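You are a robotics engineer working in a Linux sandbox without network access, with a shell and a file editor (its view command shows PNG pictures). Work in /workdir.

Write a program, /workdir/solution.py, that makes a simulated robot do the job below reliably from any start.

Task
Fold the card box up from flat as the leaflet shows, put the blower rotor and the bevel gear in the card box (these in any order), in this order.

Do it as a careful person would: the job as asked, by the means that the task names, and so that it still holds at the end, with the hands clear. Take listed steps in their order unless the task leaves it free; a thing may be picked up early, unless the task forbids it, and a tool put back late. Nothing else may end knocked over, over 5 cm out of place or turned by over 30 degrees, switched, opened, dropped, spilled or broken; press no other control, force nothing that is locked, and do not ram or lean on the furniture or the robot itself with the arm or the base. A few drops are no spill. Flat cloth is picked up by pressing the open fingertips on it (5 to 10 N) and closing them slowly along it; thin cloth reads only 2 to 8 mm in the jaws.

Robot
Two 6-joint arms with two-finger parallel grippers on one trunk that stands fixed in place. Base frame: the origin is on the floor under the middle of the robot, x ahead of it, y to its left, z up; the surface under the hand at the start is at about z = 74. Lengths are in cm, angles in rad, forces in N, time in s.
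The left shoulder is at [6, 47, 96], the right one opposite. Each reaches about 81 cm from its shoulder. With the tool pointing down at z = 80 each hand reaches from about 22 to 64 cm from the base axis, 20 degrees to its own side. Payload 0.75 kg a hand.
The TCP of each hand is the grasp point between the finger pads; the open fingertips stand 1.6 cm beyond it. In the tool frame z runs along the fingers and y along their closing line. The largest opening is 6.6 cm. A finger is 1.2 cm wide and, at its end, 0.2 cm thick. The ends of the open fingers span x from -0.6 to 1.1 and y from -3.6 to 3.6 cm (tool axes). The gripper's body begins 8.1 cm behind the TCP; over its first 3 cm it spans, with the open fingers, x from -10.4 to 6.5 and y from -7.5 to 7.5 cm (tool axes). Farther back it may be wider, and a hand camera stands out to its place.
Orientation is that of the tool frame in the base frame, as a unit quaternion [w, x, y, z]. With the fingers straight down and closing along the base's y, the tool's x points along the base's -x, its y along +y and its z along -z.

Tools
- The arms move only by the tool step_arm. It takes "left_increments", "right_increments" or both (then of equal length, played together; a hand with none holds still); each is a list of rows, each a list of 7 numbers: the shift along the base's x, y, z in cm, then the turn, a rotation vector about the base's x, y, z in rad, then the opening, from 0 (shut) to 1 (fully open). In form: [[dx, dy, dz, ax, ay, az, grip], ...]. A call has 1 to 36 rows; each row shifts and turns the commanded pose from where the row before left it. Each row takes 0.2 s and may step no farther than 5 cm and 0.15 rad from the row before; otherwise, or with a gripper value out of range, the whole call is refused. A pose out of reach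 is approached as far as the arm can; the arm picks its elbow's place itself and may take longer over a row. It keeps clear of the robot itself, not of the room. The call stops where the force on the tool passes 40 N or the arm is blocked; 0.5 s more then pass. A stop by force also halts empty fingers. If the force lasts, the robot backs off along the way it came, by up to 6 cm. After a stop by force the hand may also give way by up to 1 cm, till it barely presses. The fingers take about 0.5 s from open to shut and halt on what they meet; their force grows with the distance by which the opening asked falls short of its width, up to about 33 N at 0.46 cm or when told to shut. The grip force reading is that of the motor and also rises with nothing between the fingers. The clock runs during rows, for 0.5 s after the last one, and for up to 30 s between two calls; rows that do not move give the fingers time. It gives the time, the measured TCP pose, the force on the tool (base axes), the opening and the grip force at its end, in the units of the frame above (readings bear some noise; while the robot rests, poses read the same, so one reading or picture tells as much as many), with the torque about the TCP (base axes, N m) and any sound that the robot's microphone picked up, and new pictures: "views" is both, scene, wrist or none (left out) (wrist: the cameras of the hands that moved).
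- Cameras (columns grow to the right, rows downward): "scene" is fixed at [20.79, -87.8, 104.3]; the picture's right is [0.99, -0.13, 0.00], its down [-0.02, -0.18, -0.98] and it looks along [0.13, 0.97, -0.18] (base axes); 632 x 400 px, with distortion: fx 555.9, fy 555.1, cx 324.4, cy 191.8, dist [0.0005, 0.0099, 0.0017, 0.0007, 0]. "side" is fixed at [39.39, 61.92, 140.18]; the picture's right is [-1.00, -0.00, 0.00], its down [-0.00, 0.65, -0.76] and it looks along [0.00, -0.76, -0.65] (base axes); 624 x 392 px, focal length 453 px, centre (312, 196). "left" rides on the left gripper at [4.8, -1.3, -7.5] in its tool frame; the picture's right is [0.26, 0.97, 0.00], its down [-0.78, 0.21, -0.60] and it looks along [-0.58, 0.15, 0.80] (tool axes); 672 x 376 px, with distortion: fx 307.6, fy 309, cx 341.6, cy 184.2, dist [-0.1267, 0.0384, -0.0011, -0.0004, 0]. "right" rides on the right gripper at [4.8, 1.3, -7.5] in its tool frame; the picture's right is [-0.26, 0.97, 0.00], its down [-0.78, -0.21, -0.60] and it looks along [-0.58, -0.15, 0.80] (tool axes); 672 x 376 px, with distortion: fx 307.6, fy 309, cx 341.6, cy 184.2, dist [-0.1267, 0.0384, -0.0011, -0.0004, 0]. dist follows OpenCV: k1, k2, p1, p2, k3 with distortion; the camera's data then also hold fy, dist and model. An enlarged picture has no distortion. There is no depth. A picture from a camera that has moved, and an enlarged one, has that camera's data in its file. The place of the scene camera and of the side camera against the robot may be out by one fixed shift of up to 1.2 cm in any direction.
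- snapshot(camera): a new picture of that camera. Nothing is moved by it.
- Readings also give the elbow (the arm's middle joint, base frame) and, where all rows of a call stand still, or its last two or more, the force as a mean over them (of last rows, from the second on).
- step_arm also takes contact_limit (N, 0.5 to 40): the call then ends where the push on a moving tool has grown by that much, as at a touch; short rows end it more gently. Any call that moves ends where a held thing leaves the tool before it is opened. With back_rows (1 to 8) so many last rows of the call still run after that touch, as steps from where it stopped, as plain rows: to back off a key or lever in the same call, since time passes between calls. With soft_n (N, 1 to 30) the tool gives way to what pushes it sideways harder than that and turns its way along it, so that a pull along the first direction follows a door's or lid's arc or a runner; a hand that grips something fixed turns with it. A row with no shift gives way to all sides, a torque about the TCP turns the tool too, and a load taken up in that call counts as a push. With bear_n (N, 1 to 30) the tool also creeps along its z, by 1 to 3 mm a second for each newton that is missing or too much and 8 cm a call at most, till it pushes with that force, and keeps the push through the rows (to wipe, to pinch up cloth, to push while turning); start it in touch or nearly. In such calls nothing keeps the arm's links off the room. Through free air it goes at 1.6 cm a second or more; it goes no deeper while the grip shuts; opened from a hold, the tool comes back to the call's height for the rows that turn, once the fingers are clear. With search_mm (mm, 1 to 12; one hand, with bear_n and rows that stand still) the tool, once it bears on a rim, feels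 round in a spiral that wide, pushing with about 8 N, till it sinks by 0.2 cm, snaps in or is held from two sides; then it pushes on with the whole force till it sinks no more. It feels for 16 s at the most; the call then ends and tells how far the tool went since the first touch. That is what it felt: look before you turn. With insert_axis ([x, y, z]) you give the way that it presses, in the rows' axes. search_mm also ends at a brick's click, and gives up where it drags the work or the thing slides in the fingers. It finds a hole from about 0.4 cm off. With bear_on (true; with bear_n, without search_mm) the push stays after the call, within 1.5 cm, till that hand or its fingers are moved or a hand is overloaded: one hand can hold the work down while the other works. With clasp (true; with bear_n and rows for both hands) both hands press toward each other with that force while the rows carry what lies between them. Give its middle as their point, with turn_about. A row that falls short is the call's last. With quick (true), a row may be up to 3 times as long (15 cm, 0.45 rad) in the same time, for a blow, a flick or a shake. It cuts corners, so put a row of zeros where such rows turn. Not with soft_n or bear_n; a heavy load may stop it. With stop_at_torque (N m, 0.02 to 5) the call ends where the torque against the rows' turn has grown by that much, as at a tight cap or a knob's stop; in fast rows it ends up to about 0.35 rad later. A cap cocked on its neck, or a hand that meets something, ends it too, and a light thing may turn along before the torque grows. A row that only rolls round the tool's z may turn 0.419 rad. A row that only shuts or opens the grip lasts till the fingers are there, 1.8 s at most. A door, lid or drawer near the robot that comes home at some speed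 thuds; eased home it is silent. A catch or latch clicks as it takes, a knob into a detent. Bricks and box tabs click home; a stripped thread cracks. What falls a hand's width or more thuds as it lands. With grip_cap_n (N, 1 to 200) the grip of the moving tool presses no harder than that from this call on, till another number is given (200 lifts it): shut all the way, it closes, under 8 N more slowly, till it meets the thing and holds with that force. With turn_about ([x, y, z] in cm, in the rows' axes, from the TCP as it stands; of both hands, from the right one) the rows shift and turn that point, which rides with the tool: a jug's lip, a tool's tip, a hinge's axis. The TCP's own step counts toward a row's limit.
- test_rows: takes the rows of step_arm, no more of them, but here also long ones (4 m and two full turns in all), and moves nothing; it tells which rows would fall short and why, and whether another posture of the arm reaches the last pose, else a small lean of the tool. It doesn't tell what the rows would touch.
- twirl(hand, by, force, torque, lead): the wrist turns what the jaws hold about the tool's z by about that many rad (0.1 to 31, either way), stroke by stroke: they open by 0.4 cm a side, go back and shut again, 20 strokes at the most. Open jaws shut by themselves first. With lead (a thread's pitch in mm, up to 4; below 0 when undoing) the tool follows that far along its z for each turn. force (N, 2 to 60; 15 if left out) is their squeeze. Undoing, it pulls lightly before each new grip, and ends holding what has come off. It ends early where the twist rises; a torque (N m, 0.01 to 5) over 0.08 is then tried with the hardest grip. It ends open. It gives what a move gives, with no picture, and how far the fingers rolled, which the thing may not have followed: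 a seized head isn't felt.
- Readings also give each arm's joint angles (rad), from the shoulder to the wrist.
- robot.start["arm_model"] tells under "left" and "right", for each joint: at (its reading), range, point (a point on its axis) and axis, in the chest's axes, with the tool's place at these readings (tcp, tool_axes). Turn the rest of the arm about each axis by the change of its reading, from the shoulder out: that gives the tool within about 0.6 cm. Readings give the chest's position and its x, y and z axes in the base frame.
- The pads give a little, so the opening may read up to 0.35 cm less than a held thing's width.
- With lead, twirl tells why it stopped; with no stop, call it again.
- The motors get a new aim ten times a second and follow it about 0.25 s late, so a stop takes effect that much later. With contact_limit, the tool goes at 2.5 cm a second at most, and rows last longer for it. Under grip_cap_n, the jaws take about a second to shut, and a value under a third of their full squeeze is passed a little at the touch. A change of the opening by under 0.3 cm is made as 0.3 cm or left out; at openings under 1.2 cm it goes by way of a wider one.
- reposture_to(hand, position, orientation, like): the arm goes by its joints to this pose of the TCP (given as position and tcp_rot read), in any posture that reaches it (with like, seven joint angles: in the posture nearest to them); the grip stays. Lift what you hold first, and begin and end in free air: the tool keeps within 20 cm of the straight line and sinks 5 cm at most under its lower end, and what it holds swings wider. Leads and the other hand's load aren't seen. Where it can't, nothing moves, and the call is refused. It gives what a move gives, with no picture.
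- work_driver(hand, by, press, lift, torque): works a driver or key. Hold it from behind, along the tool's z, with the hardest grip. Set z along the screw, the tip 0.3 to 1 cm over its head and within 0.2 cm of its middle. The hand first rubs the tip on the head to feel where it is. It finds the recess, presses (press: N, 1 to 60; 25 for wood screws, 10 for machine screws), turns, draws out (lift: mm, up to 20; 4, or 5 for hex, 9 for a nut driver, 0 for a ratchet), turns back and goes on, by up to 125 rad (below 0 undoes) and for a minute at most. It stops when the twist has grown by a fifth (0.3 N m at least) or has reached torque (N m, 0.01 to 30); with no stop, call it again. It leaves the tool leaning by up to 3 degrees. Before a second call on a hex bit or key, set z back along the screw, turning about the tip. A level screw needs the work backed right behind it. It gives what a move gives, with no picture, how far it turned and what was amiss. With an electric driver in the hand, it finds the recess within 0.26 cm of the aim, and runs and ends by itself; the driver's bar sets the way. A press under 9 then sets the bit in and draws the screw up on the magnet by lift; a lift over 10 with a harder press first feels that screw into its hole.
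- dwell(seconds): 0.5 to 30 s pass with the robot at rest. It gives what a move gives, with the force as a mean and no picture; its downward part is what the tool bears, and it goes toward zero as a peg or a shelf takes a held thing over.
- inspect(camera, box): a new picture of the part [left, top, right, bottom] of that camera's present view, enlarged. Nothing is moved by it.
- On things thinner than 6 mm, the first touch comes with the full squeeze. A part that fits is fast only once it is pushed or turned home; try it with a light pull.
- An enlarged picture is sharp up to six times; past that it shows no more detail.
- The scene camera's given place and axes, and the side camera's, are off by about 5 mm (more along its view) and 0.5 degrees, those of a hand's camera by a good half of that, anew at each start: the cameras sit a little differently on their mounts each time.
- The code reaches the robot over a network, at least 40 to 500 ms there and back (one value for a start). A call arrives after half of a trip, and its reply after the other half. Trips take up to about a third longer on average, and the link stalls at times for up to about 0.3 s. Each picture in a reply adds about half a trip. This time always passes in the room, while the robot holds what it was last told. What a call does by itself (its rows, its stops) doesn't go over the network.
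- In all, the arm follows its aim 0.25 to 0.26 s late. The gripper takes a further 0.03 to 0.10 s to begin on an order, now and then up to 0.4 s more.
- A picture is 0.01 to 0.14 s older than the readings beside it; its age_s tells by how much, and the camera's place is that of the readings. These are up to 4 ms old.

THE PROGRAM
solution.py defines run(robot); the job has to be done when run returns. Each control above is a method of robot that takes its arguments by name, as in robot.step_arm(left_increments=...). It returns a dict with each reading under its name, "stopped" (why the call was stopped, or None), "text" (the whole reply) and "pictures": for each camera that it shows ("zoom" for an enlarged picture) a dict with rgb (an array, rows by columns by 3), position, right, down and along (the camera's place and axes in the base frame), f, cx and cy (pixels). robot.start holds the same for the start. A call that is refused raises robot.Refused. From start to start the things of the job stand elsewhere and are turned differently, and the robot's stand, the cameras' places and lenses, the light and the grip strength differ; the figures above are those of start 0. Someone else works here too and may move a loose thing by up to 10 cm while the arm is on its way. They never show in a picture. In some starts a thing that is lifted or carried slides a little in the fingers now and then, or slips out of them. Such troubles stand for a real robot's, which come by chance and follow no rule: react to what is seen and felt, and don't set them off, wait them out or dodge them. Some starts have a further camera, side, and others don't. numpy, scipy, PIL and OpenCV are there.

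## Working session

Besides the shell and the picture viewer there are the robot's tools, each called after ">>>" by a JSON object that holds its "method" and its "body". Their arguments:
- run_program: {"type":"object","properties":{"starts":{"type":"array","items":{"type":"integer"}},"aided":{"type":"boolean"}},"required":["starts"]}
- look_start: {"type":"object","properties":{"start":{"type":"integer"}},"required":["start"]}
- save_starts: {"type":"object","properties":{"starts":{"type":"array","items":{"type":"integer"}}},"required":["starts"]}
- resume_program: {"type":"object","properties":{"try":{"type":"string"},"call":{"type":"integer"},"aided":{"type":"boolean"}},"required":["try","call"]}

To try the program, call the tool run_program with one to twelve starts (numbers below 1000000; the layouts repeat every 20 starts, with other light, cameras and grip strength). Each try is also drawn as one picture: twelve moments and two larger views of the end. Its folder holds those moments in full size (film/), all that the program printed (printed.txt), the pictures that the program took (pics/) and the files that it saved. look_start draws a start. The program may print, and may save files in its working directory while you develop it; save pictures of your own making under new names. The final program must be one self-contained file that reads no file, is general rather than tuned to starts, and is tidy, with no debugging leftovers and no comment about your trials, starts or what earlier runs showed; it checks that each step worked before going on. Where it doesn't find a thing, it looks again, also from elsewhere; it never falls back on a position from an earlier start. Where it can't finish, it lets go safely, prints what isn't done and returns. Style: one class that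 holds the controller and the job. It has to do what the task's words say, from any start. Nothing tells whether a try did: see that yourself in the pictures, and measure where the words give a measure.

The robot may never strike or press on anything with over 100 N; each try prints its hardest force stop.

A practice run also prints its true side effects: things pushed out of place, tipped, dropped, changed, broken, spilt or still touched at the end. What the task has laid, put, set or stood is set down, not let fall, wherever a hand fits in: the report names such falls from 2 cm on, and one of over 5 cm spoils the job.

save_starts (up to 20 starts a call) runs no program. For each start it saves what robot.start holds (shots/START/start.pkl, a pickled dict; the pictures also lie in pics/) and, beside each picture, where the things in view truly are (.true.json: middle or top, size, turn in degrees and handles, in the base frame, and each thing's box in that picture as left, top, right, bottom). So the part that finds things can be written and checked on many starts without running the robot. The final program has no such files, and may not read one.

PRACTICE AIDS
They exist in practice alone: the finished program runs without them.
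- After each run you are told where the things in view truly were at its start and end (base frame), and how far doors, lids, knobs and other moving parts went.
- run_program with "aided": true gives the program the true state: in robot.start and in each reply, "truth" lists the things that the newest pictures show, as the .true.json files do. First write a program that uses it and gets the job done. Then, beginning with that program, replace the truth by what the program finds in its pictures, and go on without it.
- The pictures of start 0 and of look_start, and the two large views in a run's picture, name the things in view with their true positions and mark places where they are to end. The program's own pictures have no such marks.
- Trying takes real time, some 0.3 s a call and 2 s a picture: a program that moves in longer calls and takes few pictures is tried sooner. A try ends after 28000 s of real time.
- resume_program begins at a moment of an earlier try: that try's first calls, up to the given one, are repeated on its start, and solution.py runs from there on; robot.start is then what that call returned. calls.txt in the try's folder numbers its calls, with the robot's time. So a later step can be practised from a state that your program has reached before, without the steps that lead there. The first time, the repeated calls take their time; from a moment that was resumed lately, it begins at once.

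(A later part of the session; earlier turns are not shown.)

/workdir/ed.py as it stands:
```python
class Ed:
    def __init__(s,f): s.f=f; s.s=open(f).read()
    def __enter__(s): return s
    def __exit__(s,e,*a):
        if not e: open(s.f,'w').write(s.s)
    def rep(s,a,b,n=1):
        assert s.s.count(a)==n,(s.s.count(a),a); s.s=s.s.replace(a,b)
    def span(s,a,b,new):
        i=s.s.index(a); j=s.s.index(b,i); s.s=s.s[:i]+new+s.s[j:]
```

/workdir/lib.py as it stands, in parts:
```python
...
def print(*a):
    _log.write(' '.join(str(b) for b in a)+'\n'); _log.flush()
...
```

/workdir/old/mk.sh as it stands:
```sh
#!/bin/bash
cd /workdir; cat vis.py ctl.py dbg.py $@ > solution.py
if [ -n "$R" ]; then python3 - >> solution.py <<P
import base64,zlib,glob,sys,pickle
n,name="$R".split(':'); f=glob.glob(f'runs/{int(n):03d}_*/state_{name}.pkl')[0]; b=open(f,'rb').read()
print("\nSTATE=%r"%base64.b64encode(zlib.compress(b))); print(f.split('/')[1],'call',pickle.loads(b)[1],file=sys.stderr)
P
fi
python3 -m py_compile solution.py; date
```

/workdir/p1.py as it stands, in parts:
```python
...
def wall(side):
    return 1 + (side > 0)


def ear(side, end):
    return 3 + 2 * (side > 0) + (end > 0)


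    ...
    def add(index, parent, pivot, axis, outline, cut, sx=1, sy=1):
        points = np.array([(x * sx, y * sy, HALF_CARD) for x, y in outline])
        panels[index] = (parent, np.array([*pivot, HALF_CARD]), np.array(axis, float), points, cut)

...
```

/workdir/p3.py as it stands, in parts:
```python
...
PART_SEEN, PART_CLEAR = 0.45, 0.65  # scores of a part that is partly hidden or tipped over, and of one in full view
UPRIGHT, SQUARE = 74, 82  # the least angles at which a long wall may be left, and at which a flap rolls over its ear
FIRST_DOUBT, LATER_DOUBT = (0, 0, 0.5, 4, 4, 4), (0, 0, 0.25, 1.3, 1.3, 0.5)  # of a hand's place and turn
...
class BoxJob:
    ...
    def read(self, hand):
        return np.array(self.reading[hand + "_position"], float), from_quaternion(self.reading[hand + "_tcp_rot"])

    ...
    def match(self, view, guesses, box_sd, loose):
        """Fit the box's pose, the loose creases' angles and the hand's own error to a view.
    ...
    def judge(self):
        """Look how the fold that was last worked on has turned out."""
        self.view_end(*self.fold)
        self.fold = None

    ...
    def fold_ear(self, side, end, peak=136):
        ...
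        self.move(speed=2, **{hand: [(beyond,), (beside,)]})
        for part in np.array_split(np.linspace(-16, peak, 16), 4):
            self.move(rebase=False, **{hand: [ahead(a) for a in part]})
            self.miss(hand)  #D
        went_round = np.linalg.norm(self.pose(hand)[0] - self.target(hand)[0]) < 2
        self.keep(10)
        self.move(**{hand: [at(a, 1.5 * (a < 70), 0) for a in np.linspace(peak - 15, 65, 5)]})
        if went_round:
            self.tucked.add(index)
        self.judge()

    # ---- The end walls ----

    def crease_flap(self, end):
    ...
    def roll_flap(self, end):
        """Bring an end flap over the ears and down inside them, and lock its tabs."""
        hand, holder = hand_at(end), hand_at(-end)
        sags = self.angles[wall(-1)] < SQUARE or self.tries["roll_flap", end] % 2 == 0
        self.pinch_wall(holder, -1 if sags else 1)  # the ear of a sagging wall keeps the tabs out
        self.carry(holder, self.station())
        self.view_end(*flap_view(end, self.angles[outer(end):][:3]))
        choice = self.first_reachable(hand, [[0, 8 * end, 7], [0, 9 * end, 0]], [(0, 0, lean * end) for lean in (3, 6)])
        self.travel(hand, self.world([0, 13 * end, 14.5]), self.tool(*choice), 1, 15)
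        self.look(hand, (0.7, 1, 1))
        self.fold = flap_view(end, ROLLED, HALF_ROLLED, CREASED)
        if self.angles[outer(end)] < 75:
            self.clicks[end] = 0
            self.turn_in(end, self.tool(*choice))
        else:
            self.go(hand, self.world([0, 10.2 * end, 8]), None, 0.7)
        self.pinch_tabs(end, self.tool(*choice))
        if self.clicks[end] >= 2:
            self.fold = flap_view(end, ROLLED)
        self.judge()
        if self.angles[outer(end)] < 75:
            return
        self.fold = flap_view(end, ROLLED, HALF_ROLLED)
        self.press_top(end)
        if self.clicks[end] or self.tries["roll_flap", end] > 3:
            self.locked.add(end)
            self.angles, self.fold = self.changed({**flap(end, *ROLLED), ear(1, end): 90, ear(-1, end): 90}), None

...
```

```bash
cd /workdir && cat take.py; cat mk.sh; cat final.sh; cat runs/117_start129/log.txt | cut -c1-220 | head -80
```

```text
def begin(robot):
    """Take over a foreign try at any moment: the mounts come from STATE, the folds from the truth."""
    import base64,zlib
    d,_,start,pics=pickle.loads(zlib.decompress(base64.b64decode(STATE))); robot.start=dict(start,pictures=pics); robot.calls=OPT.pop('call')
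    x=Job.__new__(Job); x.__dict__.update(d); x.robot=robot
    x.take(robot.dwell(seconds=0.5))
    for c in ('scene','side','left','right'):
        with contextlib.suppress(Exception): x.heard(robot.snapshot(camera=c))
    for h in HANDS: x.grip[h]=float(x.opening(h)>1)*x.opening(h)/OPEN; x.rest(h)
    x.box,x.angles=x.tbox(),np.nan_to_num(x.tang()).round(); x.tries=collections.Counter(OPT.pop('tries',{}))
    x.pinching,x.fold,x.seen,x.squared,x.tucked,x.locked=None,None,False,OPT.pop('squared',False),{3,4,5,6},set()
    x.angles[1]+=OPT.pop('bias',0)
    return x
#!/bin/bash
# [R=run:start:step] [OPT="dict(...)"] mk.sh [extra files]
cd /workdir; cat p1.py p2.py p3.py dbg.py $@ > solution.py
[ -n "$OPT" ] && echo "OPT=$OPT" >> solution.py
if [ -n "$R" ]; then python3 - >> solution.py <<P
import base64,zlib,glob,sys,pickle
n,st,name="$R".split(':'); f=f'runs/{int(n):03d}_start{st}/state_{name}.pkl'; b=open(f,'rb').read()
print("\nSTATE=%r"%base64.b64encode(zlib.compress(b))); print(f.split('/')[1],'call',pickle.loads(b)[1],file=sys.stderr)
P
fi
python3 -m py_compile solution.py; python3 -m pyflakes solution.py 2>/dev/null; date
#!/bin/bash
cd /workdir; cat p1.py p2.py p3.py | grep -v '#D$' > solution.py; python3 -m py_compile solution.py; python3 lint.py; grep -n "log(\|self.show\|self.miss(\|self.T\b\|open(\|global " solution.py; wc -l solution.py; md5sum solution.py; date
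STEP 9 survey  call 272 t444 | F71 B88 rf65 lf88 rb103 lb93 Lo1 box[30.5 16.7  1. ] t1
 look27 l 13+66/135 13+77/136 13+82/136 box [ 0.1 -0.5  0.2] dz -0.56 w [ 2.6 -3.3 -0.8] F68 B84 rf65 lf80 rb103 lb88 Lo1
 look28 l 21+69/154 20+81/160 21+87/152 box [-0.1 -0.  -1. ] dz -0.37 w [ 1.6 -3.4 -0.8] F69 B83 rf63 lf87 rb105 lb93 Lo1
 look29 r 26+24/55 box [-0.1 -0.  -1. ] dz -0.24 w [-2.8  2.3 -2.1] F69 B83 rf63 lf87 rb105 lb93 Lo1
 look30 r 46+-6/9 box [-0.1 -0.  -1. ] dz -0.24 w [-0.5  2.4 -1.8] F69 B83 rf63 lf87 rb105 lb93 Lo1
 part blower rotor 0.97 [ 37.84 -21.14  74.  ] [38.0, -21.6, 75.7]
 part bevel gear 0.87 [ 45.13 -18.17  74.  ] [45.5, -18.6, 75.6]
STEP 10 square_walls -1 call 279 t452 | F71 B88 rf64 lf88 rb103 lb93 Lo1 box[30.5 16.7  1. ] t0
 axes left (90, 1, 18)
 look31 l 9+69/109 box [ 0.2 -0.3  0.5] dz -0.27 w [ 1.9 -2.3 -0.9] F69 B85 rf63 lf87 rb105 lb93 Lo1
 pinched t464 l [6.9 3.4 3.2] F [-4.  2.  1.] op 0.2/33 | F71 B88 rf64 lf88 rb103 lb93 Lo1 box[30.3 16.8 -1. ] t0
 carried t466 l [7.1 3.3 3.2] F [-2.  0. 10.] op 0.2/33 | F71 B88 rf64 lf88 rb103 lb93 Lo1 box[32.3 17.3 -2. ] t0
 look32 r 15+101/87 15+111/87 17+122/82 box [-0.5  0.6  0.4] dz -0.33 w [-1.5  2.5 -2.1] F70 B89 rf63 lf87 rb105 lb93 Lo1
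 axes right (-90, 0, -18)
   m[0.2 -0.1 0.2] [-6 -9 1] [-3.7 -6.5 4.3] H[0.3 -0.1 -0.0] [-3 1 10] [7.2 3.2 3.2] F92 B88 rf64 lf88 rb103 lb93 Lo1 box[32.3 17.3 -2. ] t0
 look33 r 18+78/76 18+88/76 24+95/71 box [-0.5  0.8  0.4] dz -0.20 w [-0.9  2.7 -2.1] F86 B89 rf63 lf87 rb105 lb93 Lo1
STEP 11 crease_flap -1 call 293 t479 | F88 B88 rf64 lf88 rb103 lb93 Lo1 box[32.3 17.3 -2. ] t0
 carried t480 l [7.7 2.4 3.2] F [-2. -0. 10.] op 0.2/33 | F88 B88 rf64 lf88 rb103 lb93 Lo1 box[32.3 17.3 -2. ] t0
 look34 r 15+124/100 box [-0.3  0.8  0.7] dz -0.25 w [-0.7  2.5 -2.1] F86 B89 rf62 lf87 rb105 lb93 Ro1 Lo1
 look35 r 24+55/50 box [-0.2 -0.2  0.3] dz -0.27 w [-1.4  2.7 -2. ] F86 B89 rf62 lf87 rb105 lb93 Ro1 Lo1
 lifted t489 l [7.2 3.5 8. ] F [ 0.  0. -4.] op 0.2/33 | F87 B72 rf64 lf88 rb103 lb93 Lo1 box[32.6 17.5 -2. ] t17
   m[0.0 0.0 0.0] [-3 -6 2] [2.4 -20.4 4.0] H[0.3 0.4 0.2] [3 2 -3] [6.7 3.2 8.1] F87 B72 rf64 lf88 rb103 lb93 Ro1 Lo1 box[33.  17.8 -2. ] t18
   m[-0.1 0.3 0.0] [1 0 -5] [3.3 -19.0 6.8] H[-0.2 0.7 -0.0] [-1 4 15] [7.2 3.3 3.2] F83 B88 rf65 lf88 rb103 lb93 Ro20 Rt8 Ri7 Lo0 box[31.9 18.1 -2. ] t1
   m[-0.2 0.6 0.4] [-4 -5 0] [3.2 -15.5 10.9] H[-0.2 0.7 -0.0] [-4 7 14] [7.2 3.3 3.2] F74 B87 rf71 lf88 rb103 lb93 Ro44 Rt9 Ri8 Lo0 box[31.9 18.1 -2. ] t0
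 look36 r 15+120/76 881+115/47 box [-0.2 -0.3 -0.5] dz -0.30 w [-2.   3.1 -2. ] F86 B89 rf62 lf87 rb105 lb93 Ro46 Rt8 Ri8 Lo1
   m[-0.2 0.7 0.4] [4 4 -2] [3.0 -10.9 12.9] H[0.1 0.4 0.0] [-3 8 10] [7.1 3.3 3.3] F74 B88 rf82 lf88 rb103 lb93 Ro69 Rt9 Ri8 Lo0 box[32.2 10.8 -3. ] t0
   m[-0.3 0.6 0.9] [-3 -6 3] [2.6 -4.2 11.3] H[0.1 0.4 -0.0] [-4 7 10] [7.1 3.4 3.2] F74 B88 rf95 lf88 rb103 lb93 Ro91 Rt36 Ri14 Lo0 box[32.3 10.7 -3. ] t0
   m[-0.3 0.1 0.1] [4 5 -2] [3.0 -15.2 10.6] H[0.2 0.3 -0.0] [-2 3 10] [7.1 3.3 3.2] F74 B88 rf74 lf88 rb103 lb93 Ro49 Rt19 Ri1 Lo0 box[32.3 10.7 -3. ] t0
 look37 r 23+143/45 33+185/48 94+158/36 box [-1.3  0.5  3.8] dz -0.53 w [-2.2  2.7 -2.1] F86 B89 rf63 lf87 rb106 lb93 Ro49 Rt20 Ri-1 Lo1
STEP 12 roll_flap -1 call 312 t513 | F74 B88 rf74 lf88 rb103 lb93 Ro49 Rt19 Ri1 Lo0 box[32.3 10.7 -3. ] t0
 carried t516 l [8.7 2.5 3.3] F [-2.  2.  6.] op 0.2/32 | F74 B89 rf74 lf88 rb103 lb93 Ro48 Rt19 Ri1 box[33.9  9.5 -3. ] t0
 look38 r 26+123/49 box [-1.8  0.9  5.2] dz -0.39 w [-1.5  2.5 -2.1] F86 B89 rf65 lf87 rb110 lb93 Ro48 Rt19 Ri-2 Lo1
 axes right (0, 0, -3)
 look39 r 48+135/48 box [-1.5  0.4  4.9] dz -0.16 w [-0.8  2.4 -2. ] F86 B89 rf65 lf87 rb110 lb93 Ro48 Rt19 Ri-2 Lo1
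   m[-0.1 0.1 0.0] [-3 -8 3] [-0.6 -10.5 7.9] H[0.1 0.1 0.0] [-0 1 6] [7.1 3.4 3.3] F75 B89 rf98 lf88 rb103 lb93 Ro91 Rt49 Ri12 box[33.9  9.5 -3. ] t0
   m[0.2 -0.0 1.2] [-4 -4 16] [-0.5 -9.3 5.1] H[0.1 0.1 0.0] [-1 1 7] [7.1 3.3 3.3] F75 B89 rf94 lf88 rb108 lb93 Ro91 Rt31 Ri87 box[33.9  9.6 -3. ] t0
   m[0.1 0.8 2.4] [-2 6 19] [-0.5 -8.9 5.0] H[0.1 0.1 0.0] [-0 -0 8] [7.1 3.4 3.2] F76 B89 rf89 lf88 rb103 lb93 Ro89 Rt24 Ri103 box[33.9  9.5 -3. ] t0
 shut t534 r [ 0.4 -9.2  4.1] F [-3. -1. 24.] op 3.1/33 | F77 B89 rf89 lf88 rb98 lb93 Ro89 Rt26 Ri110 box[33.9  9.5 -3. ] t0
 shut t538 r [ -1.  -10.4   2.8] F [ 9.  4. 15.] op 2.0/33 | F80 B88 rf90 lf88 rb91 lb93 Ro90 Rt44 Ri117 box[32.9  8.7 -4. ] t0
 shut t543 r [  0.8 -10.2   0. ] F [-7. -6.  5.] op 2.6/33 | F82 B89 rf90 lf88 rb90 lb93 Ro90 Rt37 Ri124 box[33.6  8.8 -1. ] t1
 shut t547 r [  0.3 -10.6   0.5] F [ 5. 12. -2.] op 2.6/33 | F82 B90 rf90 lf88 rb90 lb93 Ro90 Rt36 Ri125 Lo1 box[33.3  8.4 -2. ] t2
 shut t552 r [ -1.  -11.1   1.1] F [ 7.  4. -2.] op 1.0/33 | F83 B91 rf90 lf87 rb90 lb93 Ro90 Rt57 Ri122 Lo2 box[32.7  8.6 -5. ] t5
 down t553 r [ -1.2 -11.2   0.8] F [6. 6. 1.] op 1.0/11 | F83 B91 rf90 lf87 rb90 lb93 Ro90 Rt59 Ri120 Lo2 box[32.5  8.5 -5. ] t4
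 shut t558 r [  2.3 -10.5   2.2] F [-2. -2.  5.] op 0.8/33 | F83 B89 rf90 lf87 rb90 lb93 Ro90 Rt57 Ri122 Lo1 box[33.9  9.4 -3. ] t1
 down t560 r [  2.4 -10.5   2.1] F [-4. -1. 16.] op 0.9/13 | F83 B89 rf90 lf87 rb90 lb93 Ro90 Rt60 Ri120 Lo1 box[34.   9.4 -2. ] t0
 look40 r 18+199/88 35+242/68 427+191/38 box [-0.7  0.7  1.9] dz -0.33 w [-0.9  3.1 -1.9] F86 B89 rf65 lf87 rb114 lb93 Ro49 Rt53 Ri59 Lo1
STEP 13 roll_flap -1 call 345 t568 | F83 B89 rf81 lf87 rb90 lb93 Ro50 Rt32 Ri74 Lo1 box[34.   9.4 -3. ] t0
 axes left (90, -1, 18)
 look41 l 8+112/72 box [-0.   0.2  2.1] dz -0.35 w [ 1.8 -1.2 -0.9] F85 B87 rf65 lf87 rb114 lb93 Ro49 Rt53 Ri59 Lo1
 pinched t578 l [-6.6  3.3  3.2] F [-2.  4.  2.] op 0.2/33 | F86 B88 rf84 lf87 rb90 lb93 Ro48 Rt32 Ri74 box[33.6  9.3 -3. ] t0
 carried t578 l [-6.6  3.2  3.2] F [-1.  2.  7.] op 0.2/33 | F87 B88 rf84 lf87 rb90 lb93 Ro48 Rt32 Ri74 box[33.6  9.2 -3. ] t0
 look42 r 17+160/103 box [-0.3  0.6  0.4] dz -0.21 w [-0.6  2.8 -1.9] F85 B87 rf65 lf87 rb114 lb93 Ro48 Rt50 Ri58 Lo1
 axes right (0, 0, -3)
 look43 r 8+98/49 box [-0.6  0.5  1.7] dz -0.14 w [-0.7  2.6 -2. ] F85 B87 rf65 lf87 rb114 lb93 Ro48 Rt50 Ri58 Lo1
   m[0.1 0.3 0.4] [-4 -8 3] [-0.3 -8.2 6.1] H[0.0 -0.1 -0.0] [-0 4 9] [-6.4 3.3 3.2] F87 B88 rf90 lf87 rb90 lb93 Ro90 Rt32 Ri74 box[33.6  9.2 -4. ] t0
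   m[0.1 0.9 0.5] [-2 -8 3] [-0.5 -8.3 4.4] H[0.1 -0.0 -0.0] [-2 3 10] [-6.4 3.4 3.2] F87 B88 rf90 lf87 rb90 lb93 Ro89 Rt37 Ri86 box[33.7  9.3 -3. ] t0
   m[-0.1 -0.9 -0.1] [-2 -1 2] [-0.3 -10.5 2.4] H[0.1 -0.1 -0.0] [-0 1 8] [-6.4 3.3 3.2] F87 B88 rf90 lf87 rb90 lb93 Ro90 Rt52 Ri123 box[33.6  9.2 -4. ] t0
 shut t596 r [  0.  -10.6   1.3] F [-1. -1.  6.] op 0.8/33 | F88 B88 rf90 lf87 rb90 lb93 Ro90 Rt58 Ri122 box[33.5  9.  -4. ] t0
 down t598 r [  0.  -10.6   1.2] F [ 1. -1. 18.] op 0.9/12 | F88 B88 rf90 lf87 rb90 lb93 Ro90 Rt60 Ri119 box[33.5  9.  -4. ] t0
 shut t602 r [ -3.1 -10.4   1.4] F [3. 5. 0.] op 0.8/33 | F88 B88 rf90 lf87 rb90 lb93 Ro90 Rt57 Ri122 box[33.5  9.1 -4. ] t0
 down t604 r [ -3.3 -10.5   1.4] F [ 0.  0. 14.] op 0.9/12 | F88 B88 rf90 lf87 rb90 lb93 Ro90 Rt60 Ri120 box[33.4  8.9 -5. ] t0
 shut t609 r [  3.  -10.5   1.6] F [-4. -6.  2.] op 0.8/34 | F88 B88 rf90 lf87 rb90 lb93 Ro90 Rt57 Ri122 box[33.5  9.1 -3. ] t0
 down t611 r [  3.  -10.5   1.5] F [-1.  1. 17.] op 0.9/12 | F88 B88 rf90 lf87 rb90 lb93 Ro90 Rt60 Ri120 box[33.5  9.1 -3. ] t0
 look44 r 19+170/86 31+223/72 380+166/41 box [-0.4  0.6  0.8] dz 0.02 w [ 0.1  2.7 -1.9] F85 B87 rf65 lf87 rb116 lb93 Ro52 Rt51 Ri58 Lo1
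STEP 14 roll_flap -1 call 375 t619 | F88 B88 rf85 lf87 rb89 lb93 Ro51 Rt34 Ri74 box[33.5  9.  -4. ] t0
 axes left (90, 1, 18)
 look45 l 9+103/122 box [ 0.3 -0.1  1.1] dz -0.36 w [ 2.1 -2.2 -0.9] F85 B88 rf65 lf87 rb116 lb93 Ro52 Rt51 Ri58 Lo1
 pinched t628 l [6.8 3.2 3.3] F [-5.  4.  2.] op 0.2/33 | F86 B89 rf84 lf87 rb89 lb93 Ro51 Rt34 Ri74 box[33.5  9.  -5. ] t0
 carried t630 l [7.  3.2 3.2] F [ 5. -4.  5.] op 0.2/33 | F86 B89 rf84 lf87 rb89 lb93 Ro50 Rt34 Ri74 box[32.3 10.1 -2. ] t0
 look46 r 24+172/92 box [-0.6  0.6  1.3] dz -0.01 w [-0.4  2.6 -1.9] F85 B88 rf65 lf87 rb115 lb93 Ro51 Rt51 Ri58 Lo1
 axes right (0, 0, -3)
 look47 r 9+88/47 box [-0.6  0.6  1.5] dz -0.01 w [-0.6  2.5 -2. ] F85 B88 rf65 lf87 rb115 lb93 Ro51 Rt51 Ri58 Lo1
   m[-0.1 0.3 0.4] [-3 -8 1] [-0.4 -8.3 6.1] H[0.1 0.1 -0.0] [4 -1 4] [7.1 3.3 3.2] F84 B89 rf90 lf87 rb90 lb93 Ro89 Rt34 Ri74 box[32.2 10.2 -2. ] t0
   m[-0.3 1.0 0.5] [-4 -7 2] [-0.4 -8.5 4.5] H[0.1 0.2 -0.1] [2 -1 5] [7.1 3.4 3.2] F84 B89 rf89 lf87 rb91 lb93 Ro88 Rt38 Ri87 box[32.2 10.4 -3. ] t0
   m[-0.0 -0.7 -0.0] [-1 3 2] [-0.1 -10.3 2.5] H[-0.0 0.1 -0.1] [2 0 5] [7.1 3.4 3.2] F85 B89 rf90 lf87 rb90 lb93 Ro90 Rt51 Ri122 box[32.1 10.1 -2. ] t0
 shut t648 r [ -0.1 -10.6   1.2] F [-2. -0.  3.] op 0.8/33 | F85 B89 rf90 lf87 rb90 lb93 Ro90 Rt58 Ri122 box[32.   9.9 -1. ] t0
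 down t649 r [ -0.1 -10.5   1.1] F [-1. -2. 19.] op 0.9/12 | F85 B89 rf90 lf87 rb90 lb93 Ro90 Rt60 Ri119 box[32. 10. -1.] t0
 shut t654 r [ -3.1 -10.2   1.7] F [4. 7. 0.] op 0.8/33 | F85 B89 rf90 lf87 rb90 lb93 Ro90 Rt58 Ri122 box[32.  10.2 -2. ] t0
 down t656 r [ -3.2 -10.3   1.7] F [ 2.  2. 14.] op 0.9/12 | F85 B89 rf90 lf87 rb90 lb93 Ro90 Rt60 Ri120 box[31.9 10.1 -2. ] t0
 shut t661 r [  2.8 -10.4   1.6] F [-4. -5.  3.] op 0.8/33 | F85 B89 rf90 lf87 rb90 lb93 Ro90 Rt58 Ri122 box[32.1 10.2 -2. ] t0
```

```bash
cd /workdir && python3 - <<'E'
import glob,re,collections
rows=[]
for f in sorted(glob.glob('runs/*/log.txt')):
    n=int(f.split('/')[1][:3])
    if n<70: continue
    L=open(f).read().splitlines()
    for i,l in enumerate(L):
        m=re.match(r'STEP \d+ fold_ear (-?1) (-?1)',l)
        if m:
            name={'-1':'r','1':'l'}[m[2]]+{'-1':'f','1':'b'}[m[1]]
            j=i+1
            while j<len(L) and not L[j].startswith('STEP'): j+=1
            looks=[x for x in L[i:j] if x.startswith(' look')]
            if j<len(L) and looks:
                seen=re.search(name+r'(-?\d+)',looks[-1]); true=re.search(name+r'(-?\d+)',L[j])
                ms=[re.search(name+r'(-?\d+)',x) for x in L[i:j] if x.startswith('   m[')]
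                pk=max([int(x[1]) for x in ms if x] or [0])
                F=re.search(r'F(\d+) B(\d+)',L[j])
                rows.append((f.split('/')[1],name,int(seen[1]) if seen else 0,int(true[1]) if true else 0,pk,F[0] if F else ''))
print(len(rows))
for nm in ('rf','rb','lf','lb'):
    r=[x for x in rows if x[1]==nm]
    print(nm,sorted(x[2] for x in r))
print([x for x in rows if x[2]<78 or x[3]<78])
E
ls runs | grep 129; cat steps.sh
```

```text
336
rf [-17, -7, -7, -7, -6, 79, 80, 81, 82, 82, 82, 83, 83, 83, 83, 83, 83, 83, 83, 83, 83, 83, 83, 84, 84, 84, 84, 84, 84, 84, 84, 84, 85, 85, 85, 85, 85, 85, 85, 85, 85, 85, 85, 85, 85, 85, 86, 86, 86, 86, 86, 86, 86, 86, 86, 86, 86, 86, 86, 86, 86, 86, 86, 87, 87, 87, 87, 87, 88, 88, 88, 89, 89, 89, 89, 89, 90, 90, 91, 91]
rb [-12, -11, -10, -10, -3, -1, 0, 0, 2, 2, 2, 2, 2, 41, 44, 45, 45, 45, 82, 85, 85, 85, 85, 85, 85, 85, 85, 85, 85, 85, 85, 85, 85, 86, 87, 87, 87, 88, 88, 88, 89, 89, 89, 89, 89, 90, 90, 90, 90, 90, 90, 90, 90, 90, 90, 90, 90, 90, 90, 91, 91, 91, 91, 91, 91, 91, 91, 91, 91, 91, 91, 91, 91, 92, 92, 92, 92, 92, 92, 92, 92, 93, 93, 93, 93, 93, 94, 94, 94, 94, 95]
lf [-10, 80, 80, 80, 80, 81, 81, 82, 82, 82, 82, 82, 82, 83, 83, 83, 83, 83, 83, 83, 83, 83, 83, 83, 83, 84, 84, 84, 84, 84, 84, 84, 84, 84, 84, 85, 85, 85, 85, 85, 85, 85, 85, 85, 85, 85, 85, 85, 85, 85, 85, 85, 85, 85, 85, 85, 85, 85, 86, 86, 86, 86, 86, 86, 86, 86, 86, 86, 86, 86, 86, 86, 86, 86, 86, 86, 86, 86, 87, 87, 88]
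lb [-12, 43, 45, 45, 74, 80, 80, 80, 80, 81, 81, 82, 82, 83, 83, 83, 83, 83, 83, 83, 83, 83, 84, 84, 84, 84, 84, 84, 84, 84, 84, 84, 84, 84, 84, 84, 84, 84, 84, 84, 84, 84, 84, 84, 84, 84, 84, 84, 84, 84, 84, 84, 85, 85, 85, 85, 85, 85, 85, 85, 85, 85, 85, 85, 85, 85, 85, 85, 85, 85, 85, 85, 85, 85, 85, 85, 85, 85, 85, 86, 86, 86, 86, 88]
[('072_start1', 'lb', 85, 73, 0, 'F78 B79'), ('072_start1', 'rb', -3, -4, 0, 'F78 B85'), ('072_start17', 'rb', -10, -12, 0, 'F77 B79'), ('072_start17', 'rb', -10, -12, 0, 'F77 B79'), ('075_start1', 'lf', -10, -4, 0, 'F86 B85'), ('075_start1', 'lb', 43, 44, 87, 'F77 B77'), ('076_start1', 'lb', 45, 45, 90, 'F73 B77'), ('076_start1', 'rb', -1, -1, 0, 'F73 B92'), ('076_start1', 'rb', 0, -1, 0, 'F73 B90'), ('079_start4', 'rf', -6, -7, 0, 'F80 B88'), ('079_start4', 'rf', -7, -7, 0, 'F80 B89'), ('079_start4', 'rf', -7, -7, 0, 'F80 B89'), ('079_start4', 'rf', -7, -7, 0, 'F80 B89'), ('079_start5', 'rb', 45, 91, 151, 'F77 B88'), ('079_start7', 'rb', 44, 95, 157, 'F78 B89'), ('079_start7', 'rb', 45, 95, 155, 'F78 B89'), ('079_start7', 'rb', 45, 95, 153, 'F78 B89'), ('083_start11', 'rf', -17, -20, 0, 'F77 B90'), ('083_start18', 'lb', -12, 73, 79, 'F76 B93'), ('085_start18', 'lb', 85, 42, 0, 'F85 B91'), ('085_start18', 'lb', 85, 43, 0, 'F85 B91'), ('085_start18', 'lb', 85, 43, 0, 'F85 B91'), ('085_start18', 'lb', 45, 42, 0, 'F85 B91'), ('087_start31', 'rb', 41, 38, 79, 'F80 B89'), ('088_start29', 'rb', -12, 37, 80, 'F77 B87'), ('088_start29', 'rb', 82, 69, 115, 'F82 B89'), ('088_start57', 'rb', -11, 36, 78, 'F78 B88'), ('093_start40', 'lf', 84, 0, 0, ''), ('093_start40', 'lb', 85, 0, 0, ''), ('093_start40', 'rf', 86, 0, 0, ''), ('093_start40', 'rb', 91, 0, 0, ''), ('093_start41', 'lf', 86, 0, 0, ''), ('093_start41', 'lb', 85, 0, 0, ''), ('093_start41',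 'rf', 90, 0, 0, ''), ('093_start41', 'rb', 89, 0, 0, ''), ('093_start41', 'rb', 85, 0, 0, ''), ('093_start42', 'lf', 85, 0, 0, ''), ('093_start42', 'lb', 84, 0, 0, ''), ('093_start42', 'rf', 85, 0, 0, ''), ('093_start42', 'rb', 90, 0, 0, ''), ('093_start43', 'lf', 83, 0, 0, ''), ('093_start43', 'lb', 83, 0, 0, ''), ('093_start43', 'rf', 84, 0, 0, ''), ('093_start43', 'rb', 89, 0, 0, ''), ('093_start44', 'lf', 84, 0, 0, ''), ('093_start44', 'lb', 88, 0, 0, ''), ('093_start44', 'rf', 89, 0, 0, ''), ('093_start44', 'rb', 89, 0, 0, ''), ('093_start45', 'lf', 85, 0, 0, ''), ('093_start45', 'lb', 83, 0, 0, ''), ('093_start45', 'rf', 85, 0, 0, ''), ('093_start45', 'rb', 91, 0, 0, ''), ('093_start48', 'lf', 83, 0, 0, ''), ('093_start48', 'lb', 86, 0, 0, ''), ('093_start48', 'rf', 82, 0, 0, ''), ('093_start48', 'rb', 92, 0, 0, ''), ('093_start49', 'lf', 84, 0, 0, ''), ('093_start49', 'lb', 82, 0, 0, ''), ('093_start49', 'rf', 86, 0, 0, ''), ('093_start49', 'rb', 93, 0, 0, ''), ('093_start50', 'lf', 83, 0, 0, ''), ('093_start50', 'lb', 85, 0, 0, ''), ('093_start50', 'rf', 83, 0, 0, ''), ('093_start50', 'rb', 91, 0, 0, ''), ('093_start51', 'lf', 86, 0, 0, ''), ('093_start51', 'lb', 84, 0, 0, ''), ('093_start51', 'rf', 86, 0, 0, ''), ('093_start51', 'rb', 94, 0, 0, ''), ('093_start52', 'lf', 85, 0, 0, ''), ('093_start52', 'lb', 84, 0, 0, ''), ('093_start52', 'rf', 80, 0, 0, ''), ('093_start52', 'rb', 85, 0, 0, ''), ('093_start53', 'lf', 86, 0, 0, ''), ('093_start53', 'lb', 85, 0, 0, ''), ('093_start53', 'rf', 86, 0, 0, ''), ('093_start53', 'rb', 87, 0, 0, ''), ('095_start61', 'lb', 74, 70, 118, 'F78 B79'), ('095_start61', 'rb', 0, -1, 0, 'F78 B92'), ('095_start61', 'rb', 2, -1, 0, 'F78 B89'), ('095_start61', 'rb', 2, -1, 0, 'F78 B88'), ('095_start61', 'rb', 2, -1, 0, 'F78 B91'), ('095_start61',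 'rb', 2, -1, 0, 'F78 B90'), ('095_start61', 'rb', 2, -1, 0, 'F78 B90')]
110_start129
111_start129
112_start129
113_start129
114_start129
115_start129
116_start129
117_start129
#!/bin/bash
# steps.sh run : step list and troubles of each start
cd /workdir
for d in runs/$(printf %03d $1)_start${2:-*}; do echo "== $d"; grep ^STEP $d/log.txt | awk '{printf "%s%s ",$3,($4=="call"?"":$4 ($5=="call"?"":$5))}' | sed 's/open_wall/ow/g; s/raise_wall/rw/g; s/fold_ear/ear/g; s/crease_flap/cf/g; s/roll_flap/rf/g; s/square_walls/sq/g; s/straighten/st/g; s/slide_blank/slide/g; s/pick_part/pick/g; s/place_part/place/g; s/blower//g; s/bevel//g'; echo; grep -E "FAILED|^stop|Error|  #" $d/log.txt | grep -v "heard: a click\|^  # \['heard" | cut -c1-${W:-230}; done
```

```bash
cd /workdir && for r in 111 112 113 114; do echo "=== $r"; grep -c . runs/${r}_start129/log.txt; grep -n "^STEP" runs/${r}_start129/log.txt | cut -c1-140 | head -14; done; ls runs/110_start129; sed -n 1,400p runs/110_start129/calls.txt | awk 'NR>150 && NR<272' | cut -c1-110 | head -130
```

```text
=== 111
=== 112
=== 113
=== 114
calls.txt
film
film.png
pics
printed.txt
solution.py
151 209.4 s dwell
152 211.3 s step_arm
153 213.1 s step_arm
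154 213.1 s snapshot
155 215.3 s step_arm
156 218.2 s step_arm
157 221.8 s step_arm
158 221.8 s snapshot
159 221.9 s snapshot
160 224.2 s step_arm
161 224.3 s snapshot
162 224.4 s snapshot
163 239.3 s step_arm
164 239.4 s snapshot
165 241.0 s step_arm
166 242.1 s step_arm
167 243.5 s step_arm
168 244.4 s step_arm
169 245.8 s step_arm
170 248.2 s step_arm
171 248.2 s snapshot
172 250.0 s step_arm
173 254.2 s step_arm
174 254.2 s snapshot
175 255.4 s step_arm
176 256.5 s step_arm
177 257.9 s step_arm
178 258.7 s step_arm
179 259.4 s step_arm
180 260.2 s step_arm
181 262.5 s step_arm
182 262.6 s snapshot
183 264.0 s step_arm
184 264.0 s snapshot
185 265.2 s step_arm
186 265.9 s step_arm
187 266.7 s step_arm
188 268.0 s step_arm
189 269.2 s step_arm
190 270.3 s step_arm
191 271.7 s step_arm
192 272.8 s step_arm
193 274.0 s step_arm
194 288.5 s dwell
195 290.5 s step_arm
196 292.2 s step_arm
197 292.3 s snapshot
198 294.7 s step_arm
199 294.8 s snapshot
200 297.1 s step_arm
201 298.7 s step_arm
202 300.0 s step_arm
203 301.4 s step_arm
204 303.2 s step_arm
205 304.6 s step_arm
206 315.1 s dwell
207 316.7 s step_arm
208 319.1 s step_arm
209 319.1 s snapshot
210 321.2 s step_arm
211 321.3 s snapshot
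212 323.7 s step_arm
213 325.2 s step_arm
214 326.6 s step_arm
215 327.9 s step_arm
216 329.3 s step_arm
217 330.6 s step_arm
218 341.2 s dwell
219 343.2 s step_arm
220 345.6 s step_arm
221 345.6 s snapshot
222 349.6 s step_arm
223 351.4 s step_arm
224 351.4 s snapshot
225 353.0 s step_arm
226 354.6 s step_arm
227 355.9 s step_arm
228 356.9 s step_arm
229 359.2 s step_arm
230 359.3 s snapshot
231 361.7 s step_arm
232 363.2 s step_arm
233 364.6 s step_arm
234 366.4 s step_arm
235 367.8 s step_arm
236 369.1 s step_arm
237 379.7 s dwell
238 381.2 s step_arm
239 383.6 s step_arm
240 383.7 s snapshot
241 386.8 s step_arm
242 387.7 s step_arm
243 389.3 s step_arm
244 389.3 s snapshot
245 391.7 s step_arm
246 393.3 s step_arm
247 394.6 s step_arm
248 396.0 s step_arm
249 397.8 s step_arm
250 399.2 s step_arm
251 409.7 s dwell
252 411.8 s step_arm
253 414.2 s step_arm
254 414.2 s snapshot
255 415.6 s step_arm
256 417.0 s step_arm
257 417.1 s snapshot
258 419.5 s step_arm
259 421.0 s step_arm
260 422.4 s step_arm
261 424.2 s step_arm
262 426.1 s step_arm
263 427.4 s step_arm
264 438.0 s dwell
265 440.0 s step_arm
266 442.4 s step_arm
267 442.4 s snapshot
268 443.8 s step_arm
269 445.4 s step_arm
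270 445.4 s snapshot
271 447.6 s step_armgrep: runs/111_start129/log.txt: No such file or directory
grep: runs/111_start129/log.txt: No such file or directory
grep: runs/112_start129/log.txt: No such file or directory
grep: runs/112_start129/log.txt: No such file or directory
grep: runs/113_start129/log.txt: No such file or directory
grep: runs/113_start129/log.txt: No such file or directory
grep: runs/114_start129/log.txt: No such file or directory
grep: runs/114_start129/log.txt: No such file or directory
```

```bash
cd /workdir && python3 - <<'E'
from ed import Ed
with Ed('p3.py') as e:
    e.rep("""            self.tucked.add(index)
        self.judge()
""","""            self.tucked.add(index)
        self.judge()
        if self.angles[index] < UPRIGHT and self.tries["fold_ear", side, end] < 3:
            self.tucked.discard(index)  # the flap would push such an ear's wall outward
""")
    e.rep("""        sags = self.angles[wall(-1)] < SQUARE or self.tries["roll_flap", end] % 2 == 0
""","""        sags = self.angles[wall(-1)] < SQUARE or self.angles[ear(-1, end)] < UPRIGHT or self.tries["roll_flap", end] % 2 == 0
""")
    e.rep("# the least angles at which a long wall may be left, and at which a flap rolls over its ear","# the least angles at which a wall or an ear may be left, and at which a flap rolls over a wall's ear")
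E
sed -i "s/x.tucked,x.locked=None,None,False,OPT.pop('squared',False),{3,4,5,6},set()/x.tucked,x.locked=None,None,False,OPT.pop('squared',False),set(OPT.pop('tucked',(3,4,5,6))),set()/" take.py
grep -n "def ear\|def wall\|def outer" -A1 p1.py p2.py
python3 - <<'E'
exec(open('/workdir/p1.py').read())
try: print([ (s,e,ear(s,e)) for s in (1,-1) for e in (1,-1)])
except Exception as x: print(x)
E
```

```text
p1.py:58:def wall(side):
p1.py-59-    return 1 + (side > 0)
--
p1.py:62:def ear(side, end):
p1.py-63-    return 3 + 2 * (side > 0) + (end > 0)
--
p1.py:66:def outer(end):
p1.py-67-    return 7 + 3 * (end > 0)
[(1, 1, 6), (1, -1, 5), (-1, 1, 4), (-1, -1, 3)]
```

```bash
cd /workdir && R=116:129:9 OPT="dict(call=267,tucked=(4,5,6),until='crease_flap 1',maxfail=6,maxrep=4,tmax=1800)" ./mk.sh take.py
```

```text
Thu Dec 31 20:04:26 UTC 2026116_start129 call 151
```

>>> {"method": "resume_program", "body": {"try": "110_start129", "call": 267, "aided": true}}

```text
start 129: the program ran to its end; ended at 589 s after 89 calls; force stops 0; side effects: om box back is still touched; picture: runs/118_start129/film.png
truly, at the start (base frame, cm): card box middle [34.0, 18.9, 74.1], turned -67.0 degrees; blower rotor middle [38.0, -21.6, 75.7], turned -68.0 degrees; card box inside top [34.4, 19.0, 74.3], turned -67.0 degrees; bevel gear middle [45.5, -18.6, 75.6], turned -68.0 degrees; order tray middle [41.8, -20.1, 74.6], turned -68.0 degrees; card box right inner wall middle [42.1, -0.4, 74.1], turned to 0.0 degrees (shut 90.0, open 0.0); card box right front ear middle [30.3, 2.7, 74.1], turned to 0.0 degrees (shut 90.0, open 0.0); card box right wall top middle [40.8, 2.8, 74.1], turned to 0.0 degrees (shut 90.0, open 0.0); card box back wall middle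 [43.0, 22.7, 74.1], turned to 0.0 degrees (shut 90.0, open 0.0); card box right outer wall middle [39.4, 6.0, 74.1], turned to 0.0 degrees (shut 90.0, open 0.0); card box front wall middle [24.9, 15.0, 74.1], turned to 0.0 degrees (shut 90.0, open 0.0); card box left outer wall middle [28.5, 31.8, 74.1], turned to 0.0 degrees (shut 90.0, open 0.0); card box left back ear middle [37.6, 35.0, 74.1], turned to 0.0 degrees (shut 90.0, open 0.0); card box right back ear middle [48.1, 10.2, 74.1], turned to 0.0 degrees (shut 90.0, open 0.0); card box left wall top middle [27.2, 35.0, 74.1], turned to 0.0 degrees (shut 90.0, open 0.0); card box left front ear middle [19.8, 27.5, 74.1], turned to 0.0 degrees (shut 90.0, open 0.0)
truly, at the end (base frame, cm): card box middle [32.7, 9.9, 74.2], turned -92.0 degrees; blower rotor middle [38.0, -21.6, 75.7], turned -68.0 degrees; bevel gear middle [45.5, -18.6, 75.6], turned -68.0 degrees; card box back wall middle [39.4, 9.7, 77.3], turned to 88.5 degrees (shut 90.0, open 0.0); card box left back ear middle [36.8, 20.2, 77.3], turned to 92.7 degrees (shut 90.0, open 0.0); card box right wall top middle [32.3, -0.6, 80.5], turned to 86.8 degrees (shut 90.0, open 0.0); card box right inner wall middle [32.3, -0.2, 77.4], turned to 92.6 degrees (shut 90.0, open 0.0); card box right outer wall middle [32.3, -0.9, 77.3], turned to 89.5 degrees (shut 90.0, open 0.0); card box right back ear middle [36.1, -0.7, 77.3], turned to 89.6 degrees (shut 90.0, open 0.0); card box right front ear middle [28.5, -0.5, 77.3], turned to 89.6 degrees (shut 90.0, open 0.0); card box left front ear middle [29.2, 20.7, 77.3], turned to 87.4 degrees (shut 90.0, open 0.0); card box left outer wall middle [33.1, 23.9, 74.2], turned to 0.4 degrees (shut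 90.0, open 0.0); card box front wall middle [25.8, 10.2, 77.3], turned to 86.5 degrees (shut 90.0, open 0.0); card box left wall top middle [33.2, 27.4, 74.2], turned to 0.1 degrees (shut 90.0, open 0.0); card box left inner wall middle [33.4, 30.8, 74.2], turned to -0.1 degrees (shut 90.0, open 0.0); order tray middle [41.8, -20.1, 74.6], turned -68.0 degrees
truly, parts that move: card box right inner wall turns from 90 (shut) to 0 (open) degrees: 0 at the start, -0.1 to 105.5 on the way, 92.6 at the end; card box right front ear turns from 90 (shut) to 0 (open) degrees: 0 at the start, 0 to 145.8 on the way, 89.6 at the end; card box right wall top turns from 90 (shut) to 0 (open) degrees: 0 at the start, 0 to 98.3 on the way, 86.8 at the end; card box back wall turns from 90 (shut) to 0 (open) degrees: 0 at the start, 0 to 89.3 on the way, 88.5 at the end; card box right outer wall turns from 90 (shut) to 0 (open) degrees: 0 at the start, -0.2 to 90.5 on the way, 89.5 at the end; card box front wall turns from 90 (shut) to 0 (open) degrees: 0 at the start, 0 to 92 on the way, 86.5 at the end; card box left outer wall turns from 90 (shut) to 0 (open) degrees: 0 at the start, 0 to 1.1 on the way, 0.4 at the end; card box left back ear turns from 90 (shut) to 0 (open) degrees: 0 at the start, 0 to 92.8 on the way, 92.7 at the end
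```

```bash
cd /workdir && grep -v "^ look\|axes" runs/118_start129/log.txt | cut -c1-170 | sed 's/box\[.*//' | head -70
```

```text
STEP 9 survey  call 272 t444 | F71 B88 rf65 lf88 rb103 lb93 Lo1 
 part blower rotor 0.96 [ 37.91 -21.19  74.  ] [38.0, -21.6, 75.7]
 part bevel gear 0.88 [ 45.21 -18.17  74.  ] [45.5, -18.6, 75.6]
STEP 10 fold_ear -1 -1 call 279 t452 | F71 B88 rf64 lf88 rb103 lb93 Lo1 
 pinched t464 l [6.9 3.4 3.2] F [-3.  2.  1.] op 0.2/33 | F71 B88 rf64 lf88 rb103 lb93 Lo1 
 carried t467 l [7.  3.4 3.3] F [-2.  2.  8.] op 0.2/33 | F71 B88 rf64 lf88 rb103 lb93 
   m[0.8 0.1 0.4] [-4 -5 2] [-2.9 -14.7 2.6] H[0.1 -0.0 0.0] [-1 1 8] [7.1 3.3 3.3] F71 B88 rf64 lf88 rb103 lb93 
   m[0.3 0.6 0.5] [-4 -6 2] [-1.5 -12.1 2.6] H[0.1 -0.0 0.0] [-1 0 8] [7.1 3.3 3.3] F72 B88 rf72 lf88 rb103 lb93 
   m[-0.1 0.6 0.5] [-5 -8 2] [-1.7 -9.1 2.5] H[0.1 -0.0 0.0] [-0 1 8] [7.1 3.3 3.3] F72 B88 rf108 lf88 rb104 lb93 
   m[-0.8 0.6 0.5] [-5 -10 2] [-4.7 -6.4 2.5] H[0.1 -0.0 0.0] [-1 1 9] [7.1 3.3 3.3] F72 B88 rf145 lf88 rb103 lb93 
STEP 11 square_walls -1 call 297 t496 | F72 B88 rf87 lf88 rb103 lb93 
 carried t500 l [7.4 2.6 3.2] F [ 5. -2.  3.] op 0.2/33 | F72 B89 rf87 lf88 rb103 lb93 Lo1 
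   m[0.1 0.1 0.0] [-5 -9 2] [-3.7 -6.0 4.2] H[-0.1 0.2 -0.0] [3 -1 2] [7.0 3.3 3.2] F92 B89 rf87 lf88 rb103 lb93 Lo1 
STEP 12 crease_flap -1 call 307 t511 | F88 B89 rf87 lf88 rb103 lb93 Lo1 
 carried t512 l [7.6 1.8 3.2] F [ 3. -2.  3.] op 0.2/33 | F88 B89 rf87 lf88 rb103 lb93 Lo1 
 lifted t521 l [7.1 3.  8.4] F [-0.  0. -4.] op 0.2/33 | F87 B72 rf87 lf88 rb103 lb93 Lo1 
   m[0.0 0.0 0.0] [-5 -9 2] [2.4 -20.2 3.9] H[0.3 0.4 0.0] [2 4 -4] [6.7 3.1 8.4] F87 B72 rf87 lf88 rb103 lb93 Ro1 Lo1 
   m[-0.4 0.6 0.2] [-0 -1 -4] [2.6 -18.1 6.9] H[-0.3 0.7 -0.1] [-2 5 16] [7.2 3.3 3.2] F87 B88 rf87 lf88 rb103 lb93 Ro22 Rt9 Ri9 Lo1 
   m[-0.5 1.1 0.7] [-3 -6 -0] [2.5 -14.4 11.2] H[-0.2 0.7 -0.1] [-4 6 15] [7.2 3.2 3.2] F87 B88 rf87 lf88 rb103 lb93 Ro50 Rt8 Ri7 Lo1 
   m[-0.7 1.0 0.4] [4 5 -2] [2.3 -10.0 12.9] H[-0.1 0.4 -0.0] [-4 6 7] [7.1 3.3 3.2] F87 B88 rf88 lf88 rb103 lb93 Ro75 Rt7 Ri6 Lo0 
   m[-0.7 0.8 0.5] [-5 -10 3] [2.4 -3.6 10.9] H[-0.0 0.4 -0.0] [-3 5 10] [7.2 3.2 3.2] F87 B88 rf90 lf88 rb103 lb93 Ro90 Rt46 Ri14 Lo0 
   m[-0.5 0.6 0.1] [3 5 -2] [2.5 -14.1 10.6] H[-0.0 0.4 -0.0] [-3 3 9] [7.1 3.2 3.2] F87 B88 rf87 lf88 rb103 lb93 Ro50 Rt26 Ri2 Lo0 
STEP 13 roll_flap -1 call 326 t544 | F87 B88 rf87 lf88 rb103 lb93 Ro50 Rt26 Ri2 Lo0 
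 carried t546 l [7.3 2.9 3.2] F [-1.  4.  9.] op 0.2/33 | F87 B88 rf87 lf88 rb103 lb93 Ro50 Rt26 Ri2 Lo0 
   m[0.0 0.1 -0.1] [-4 -8 3] [-0.4 -10.3 7.8] H[-0.0 0.3 -0.0] [-1 3 9] [7.1 3.3 3.2] F87 B88 rf90 lf88 rb103 lb93 Ro90 Rt54 Ri9 Lo0 
   m[0.1 0.0 0.8] [-1 0 11] [-0.4 -9.0 4.8] H[-0.0 0.3 -0.1] [-2 4 9] [7.1 3.3 3.2] F87 B89 rf91 lf88 rb104 lb93 Ro90 Rt86 Ri28 Lo0 
   m[0.2 -0.3 0.3] [2 8 5] [-0.3 -9.7 2.8] H[-0.1 0.2 -0.1] [-2 1 8] [7.0 3.3 3.2] F86 B89 rf90 lf88 rb90 lb93 Ro89 Rt98 Ri63 Lo0 
 shut t562 r [  0.3 -10.4   1.9] F [-2. -3. 10.] op 1.8/33 | F86 B89 rf90 lf88 rb90 lb93 Ro89 Rt83 Ri84 Lo0 
 shut t567 r [ -2.9 -10.3   1.3] F [ 4.  5. -0.] op 0.8/33 | F86 B88 rf90 lf88 rb90 lb93 Ro90 Rt75 Ri106 Lo0 
  # ['heard: click, click']
 down t569 r [ -2.9 -10.4   1.3] F [ 2.  1. 15.] op 0.9/12 | F86 B88 rf90 lf88 rb90 lb93 Ro90 Rt80 Ri100 Lo0 
 top t581 r [ -0.1 -10.4   6.3] F [ 4.  6. 17.] op 0.0/25 | F86 B88 rf90 lf88 rb90 lb93 Ro90 Rt85 Ri94 Lo0 
 top t582 r [ -0.1 -10.4   6.3] F [ 5.  7. 22.] op 0.0/25 | F86 B88 rf90 lf88 rb90 lb93 Ro90 Rt86 Ri93 Lo0 
 top t583 r [ -0.1 -10.4   6.3] F [ 2.  4. 24.] op 0.0/25 | F86 B88 rf90 lf88 rb90 lb93 Ro90 Rt86 Ri93 Lo0 
 top t584 r [ -0.1 -10.4   6.3] F [ 7. 14. 30.] op 0.0/25 | F86 B88 rf90 lf88 rb90 lb93 Ro90 Rt87 Ri93 Lo0 
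 inward t584 r [ -0.1 -10.4   6.3] F [ 5.  6. 32.] op 0.0/26 | F86 B88 rf90 lf88 rb90 lb93 Ro90 Rt87 Ri93 Lo0 
 inward t585 r [ -0.1 -10.3   6.3] F [ 5.  2. 32.] op 0.0/26 | F86 B88 rf90 lf88 rb90 lb93 Ro90 Rt87 Ri93 Lo0 
 inward t586 r [ -0.1 -10.3   6.3] F [ 2. -5. 35.] op 0.0/25 | F86 B88 rf91 lf88 rb91 lb93 Ro90 Rt87 Ri93 Lo0 
STEP 14 crease_flap 1 call 356 t588 | F86 B88 rf90 lf87 rb90 lb93 Ro90 Rt87 Ri93 
stop
```

```bash
cd /workdir && ./final.sh && for f in p1 p2 p3; do cp $f.py ${f}_119.bak; done; cp solution.py final_119.bak; diff final_110.bak solution.py
```

```text
undefined []
unused ['__init__', '_', 'run']
attrs never read []
self attrs undefined []
longest line 152 classes ['BoxJob']
345:    shades = [np.log(view.light[v, u][card & (panel == index)]) for index in range(13)]
1331 solution.py
6d6b68997a2dc9ccc109e0e0d88ca124  solution.py
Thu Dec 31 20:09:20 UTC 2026
432c432
< UPRIGHT = 74  # the least angle at which a long wall may be left
---
> UPRIGHT, SQUARE = 74, 82  # the least angles at which a wall or an ear may be left, and at which a flap rolls over a wall's ear
1005c1005,1006
<         hand, holder = hand_at(end), hand_at(-end)
---
>         hand, holder, again = hand_at(end), hand_at(-end), self.tries["square_walls", end] > 1
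>         view = end, -1, {wall(side): 4 for side in WALLS}, [{}, {wall(-1): 86}, {wall(-1): 66}]
1007,1008c1008,1010
<         self.carry(holder, self.station())
<         self.view_end(end, -1, {wall(side): 4 for side in WALLS})
---
>         self.carry(holder, self.station(NEAR + 2 * again))
>         self.view_end(*view)
>         outside = -7.9 - 0.6 * again - WALL_LENGTH * cos(min(self.angles[wall(-1)], 77))
1010c1012
<         start, stop = (self.by_finger([x, 7 * end, 4], axes, -EX) for x in (-9.2, -6.75))
---
>         start, stop = (self.by_finger([x, 7 * end, 4], axes, -EX) for x in (outside, -6.75))
1015c1017,1019
<         self.angles, self.squared = self.changed({wall(side): 86 for side in WALLS}), True
---
>         self.angles[wall(-1)] = 86
>         self.view_end(*view)
>         self.squared = self.angles[wall(-1)] > SQUARE - 4 or self.tries["square_walls", end] > 3
1062a1067,1068
>         if self.angles[index] < UPRIGHT and self.tries["fold_ear", side, end] < 3:
>             self.tucked.discard(index)  # the flap would push such an ear's wall outward
1119c1125,1126
<         self.pinch_wall(holder, WALLS[self.tries["roll_flap", end] % 2 == 0])  # the ear of a sagging wall keeps the tabs out
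---
>         sags = self.angles[wall(-1)] < SQUARE or self.angles[ear(-1, end)] < UPRIGHT or self.tries["roll_flap", end] % 2 == 0
>         self.pinch_wall(holder, -1 if sags else 1)  # the ear of a sagging wall keeps the tabs out
```

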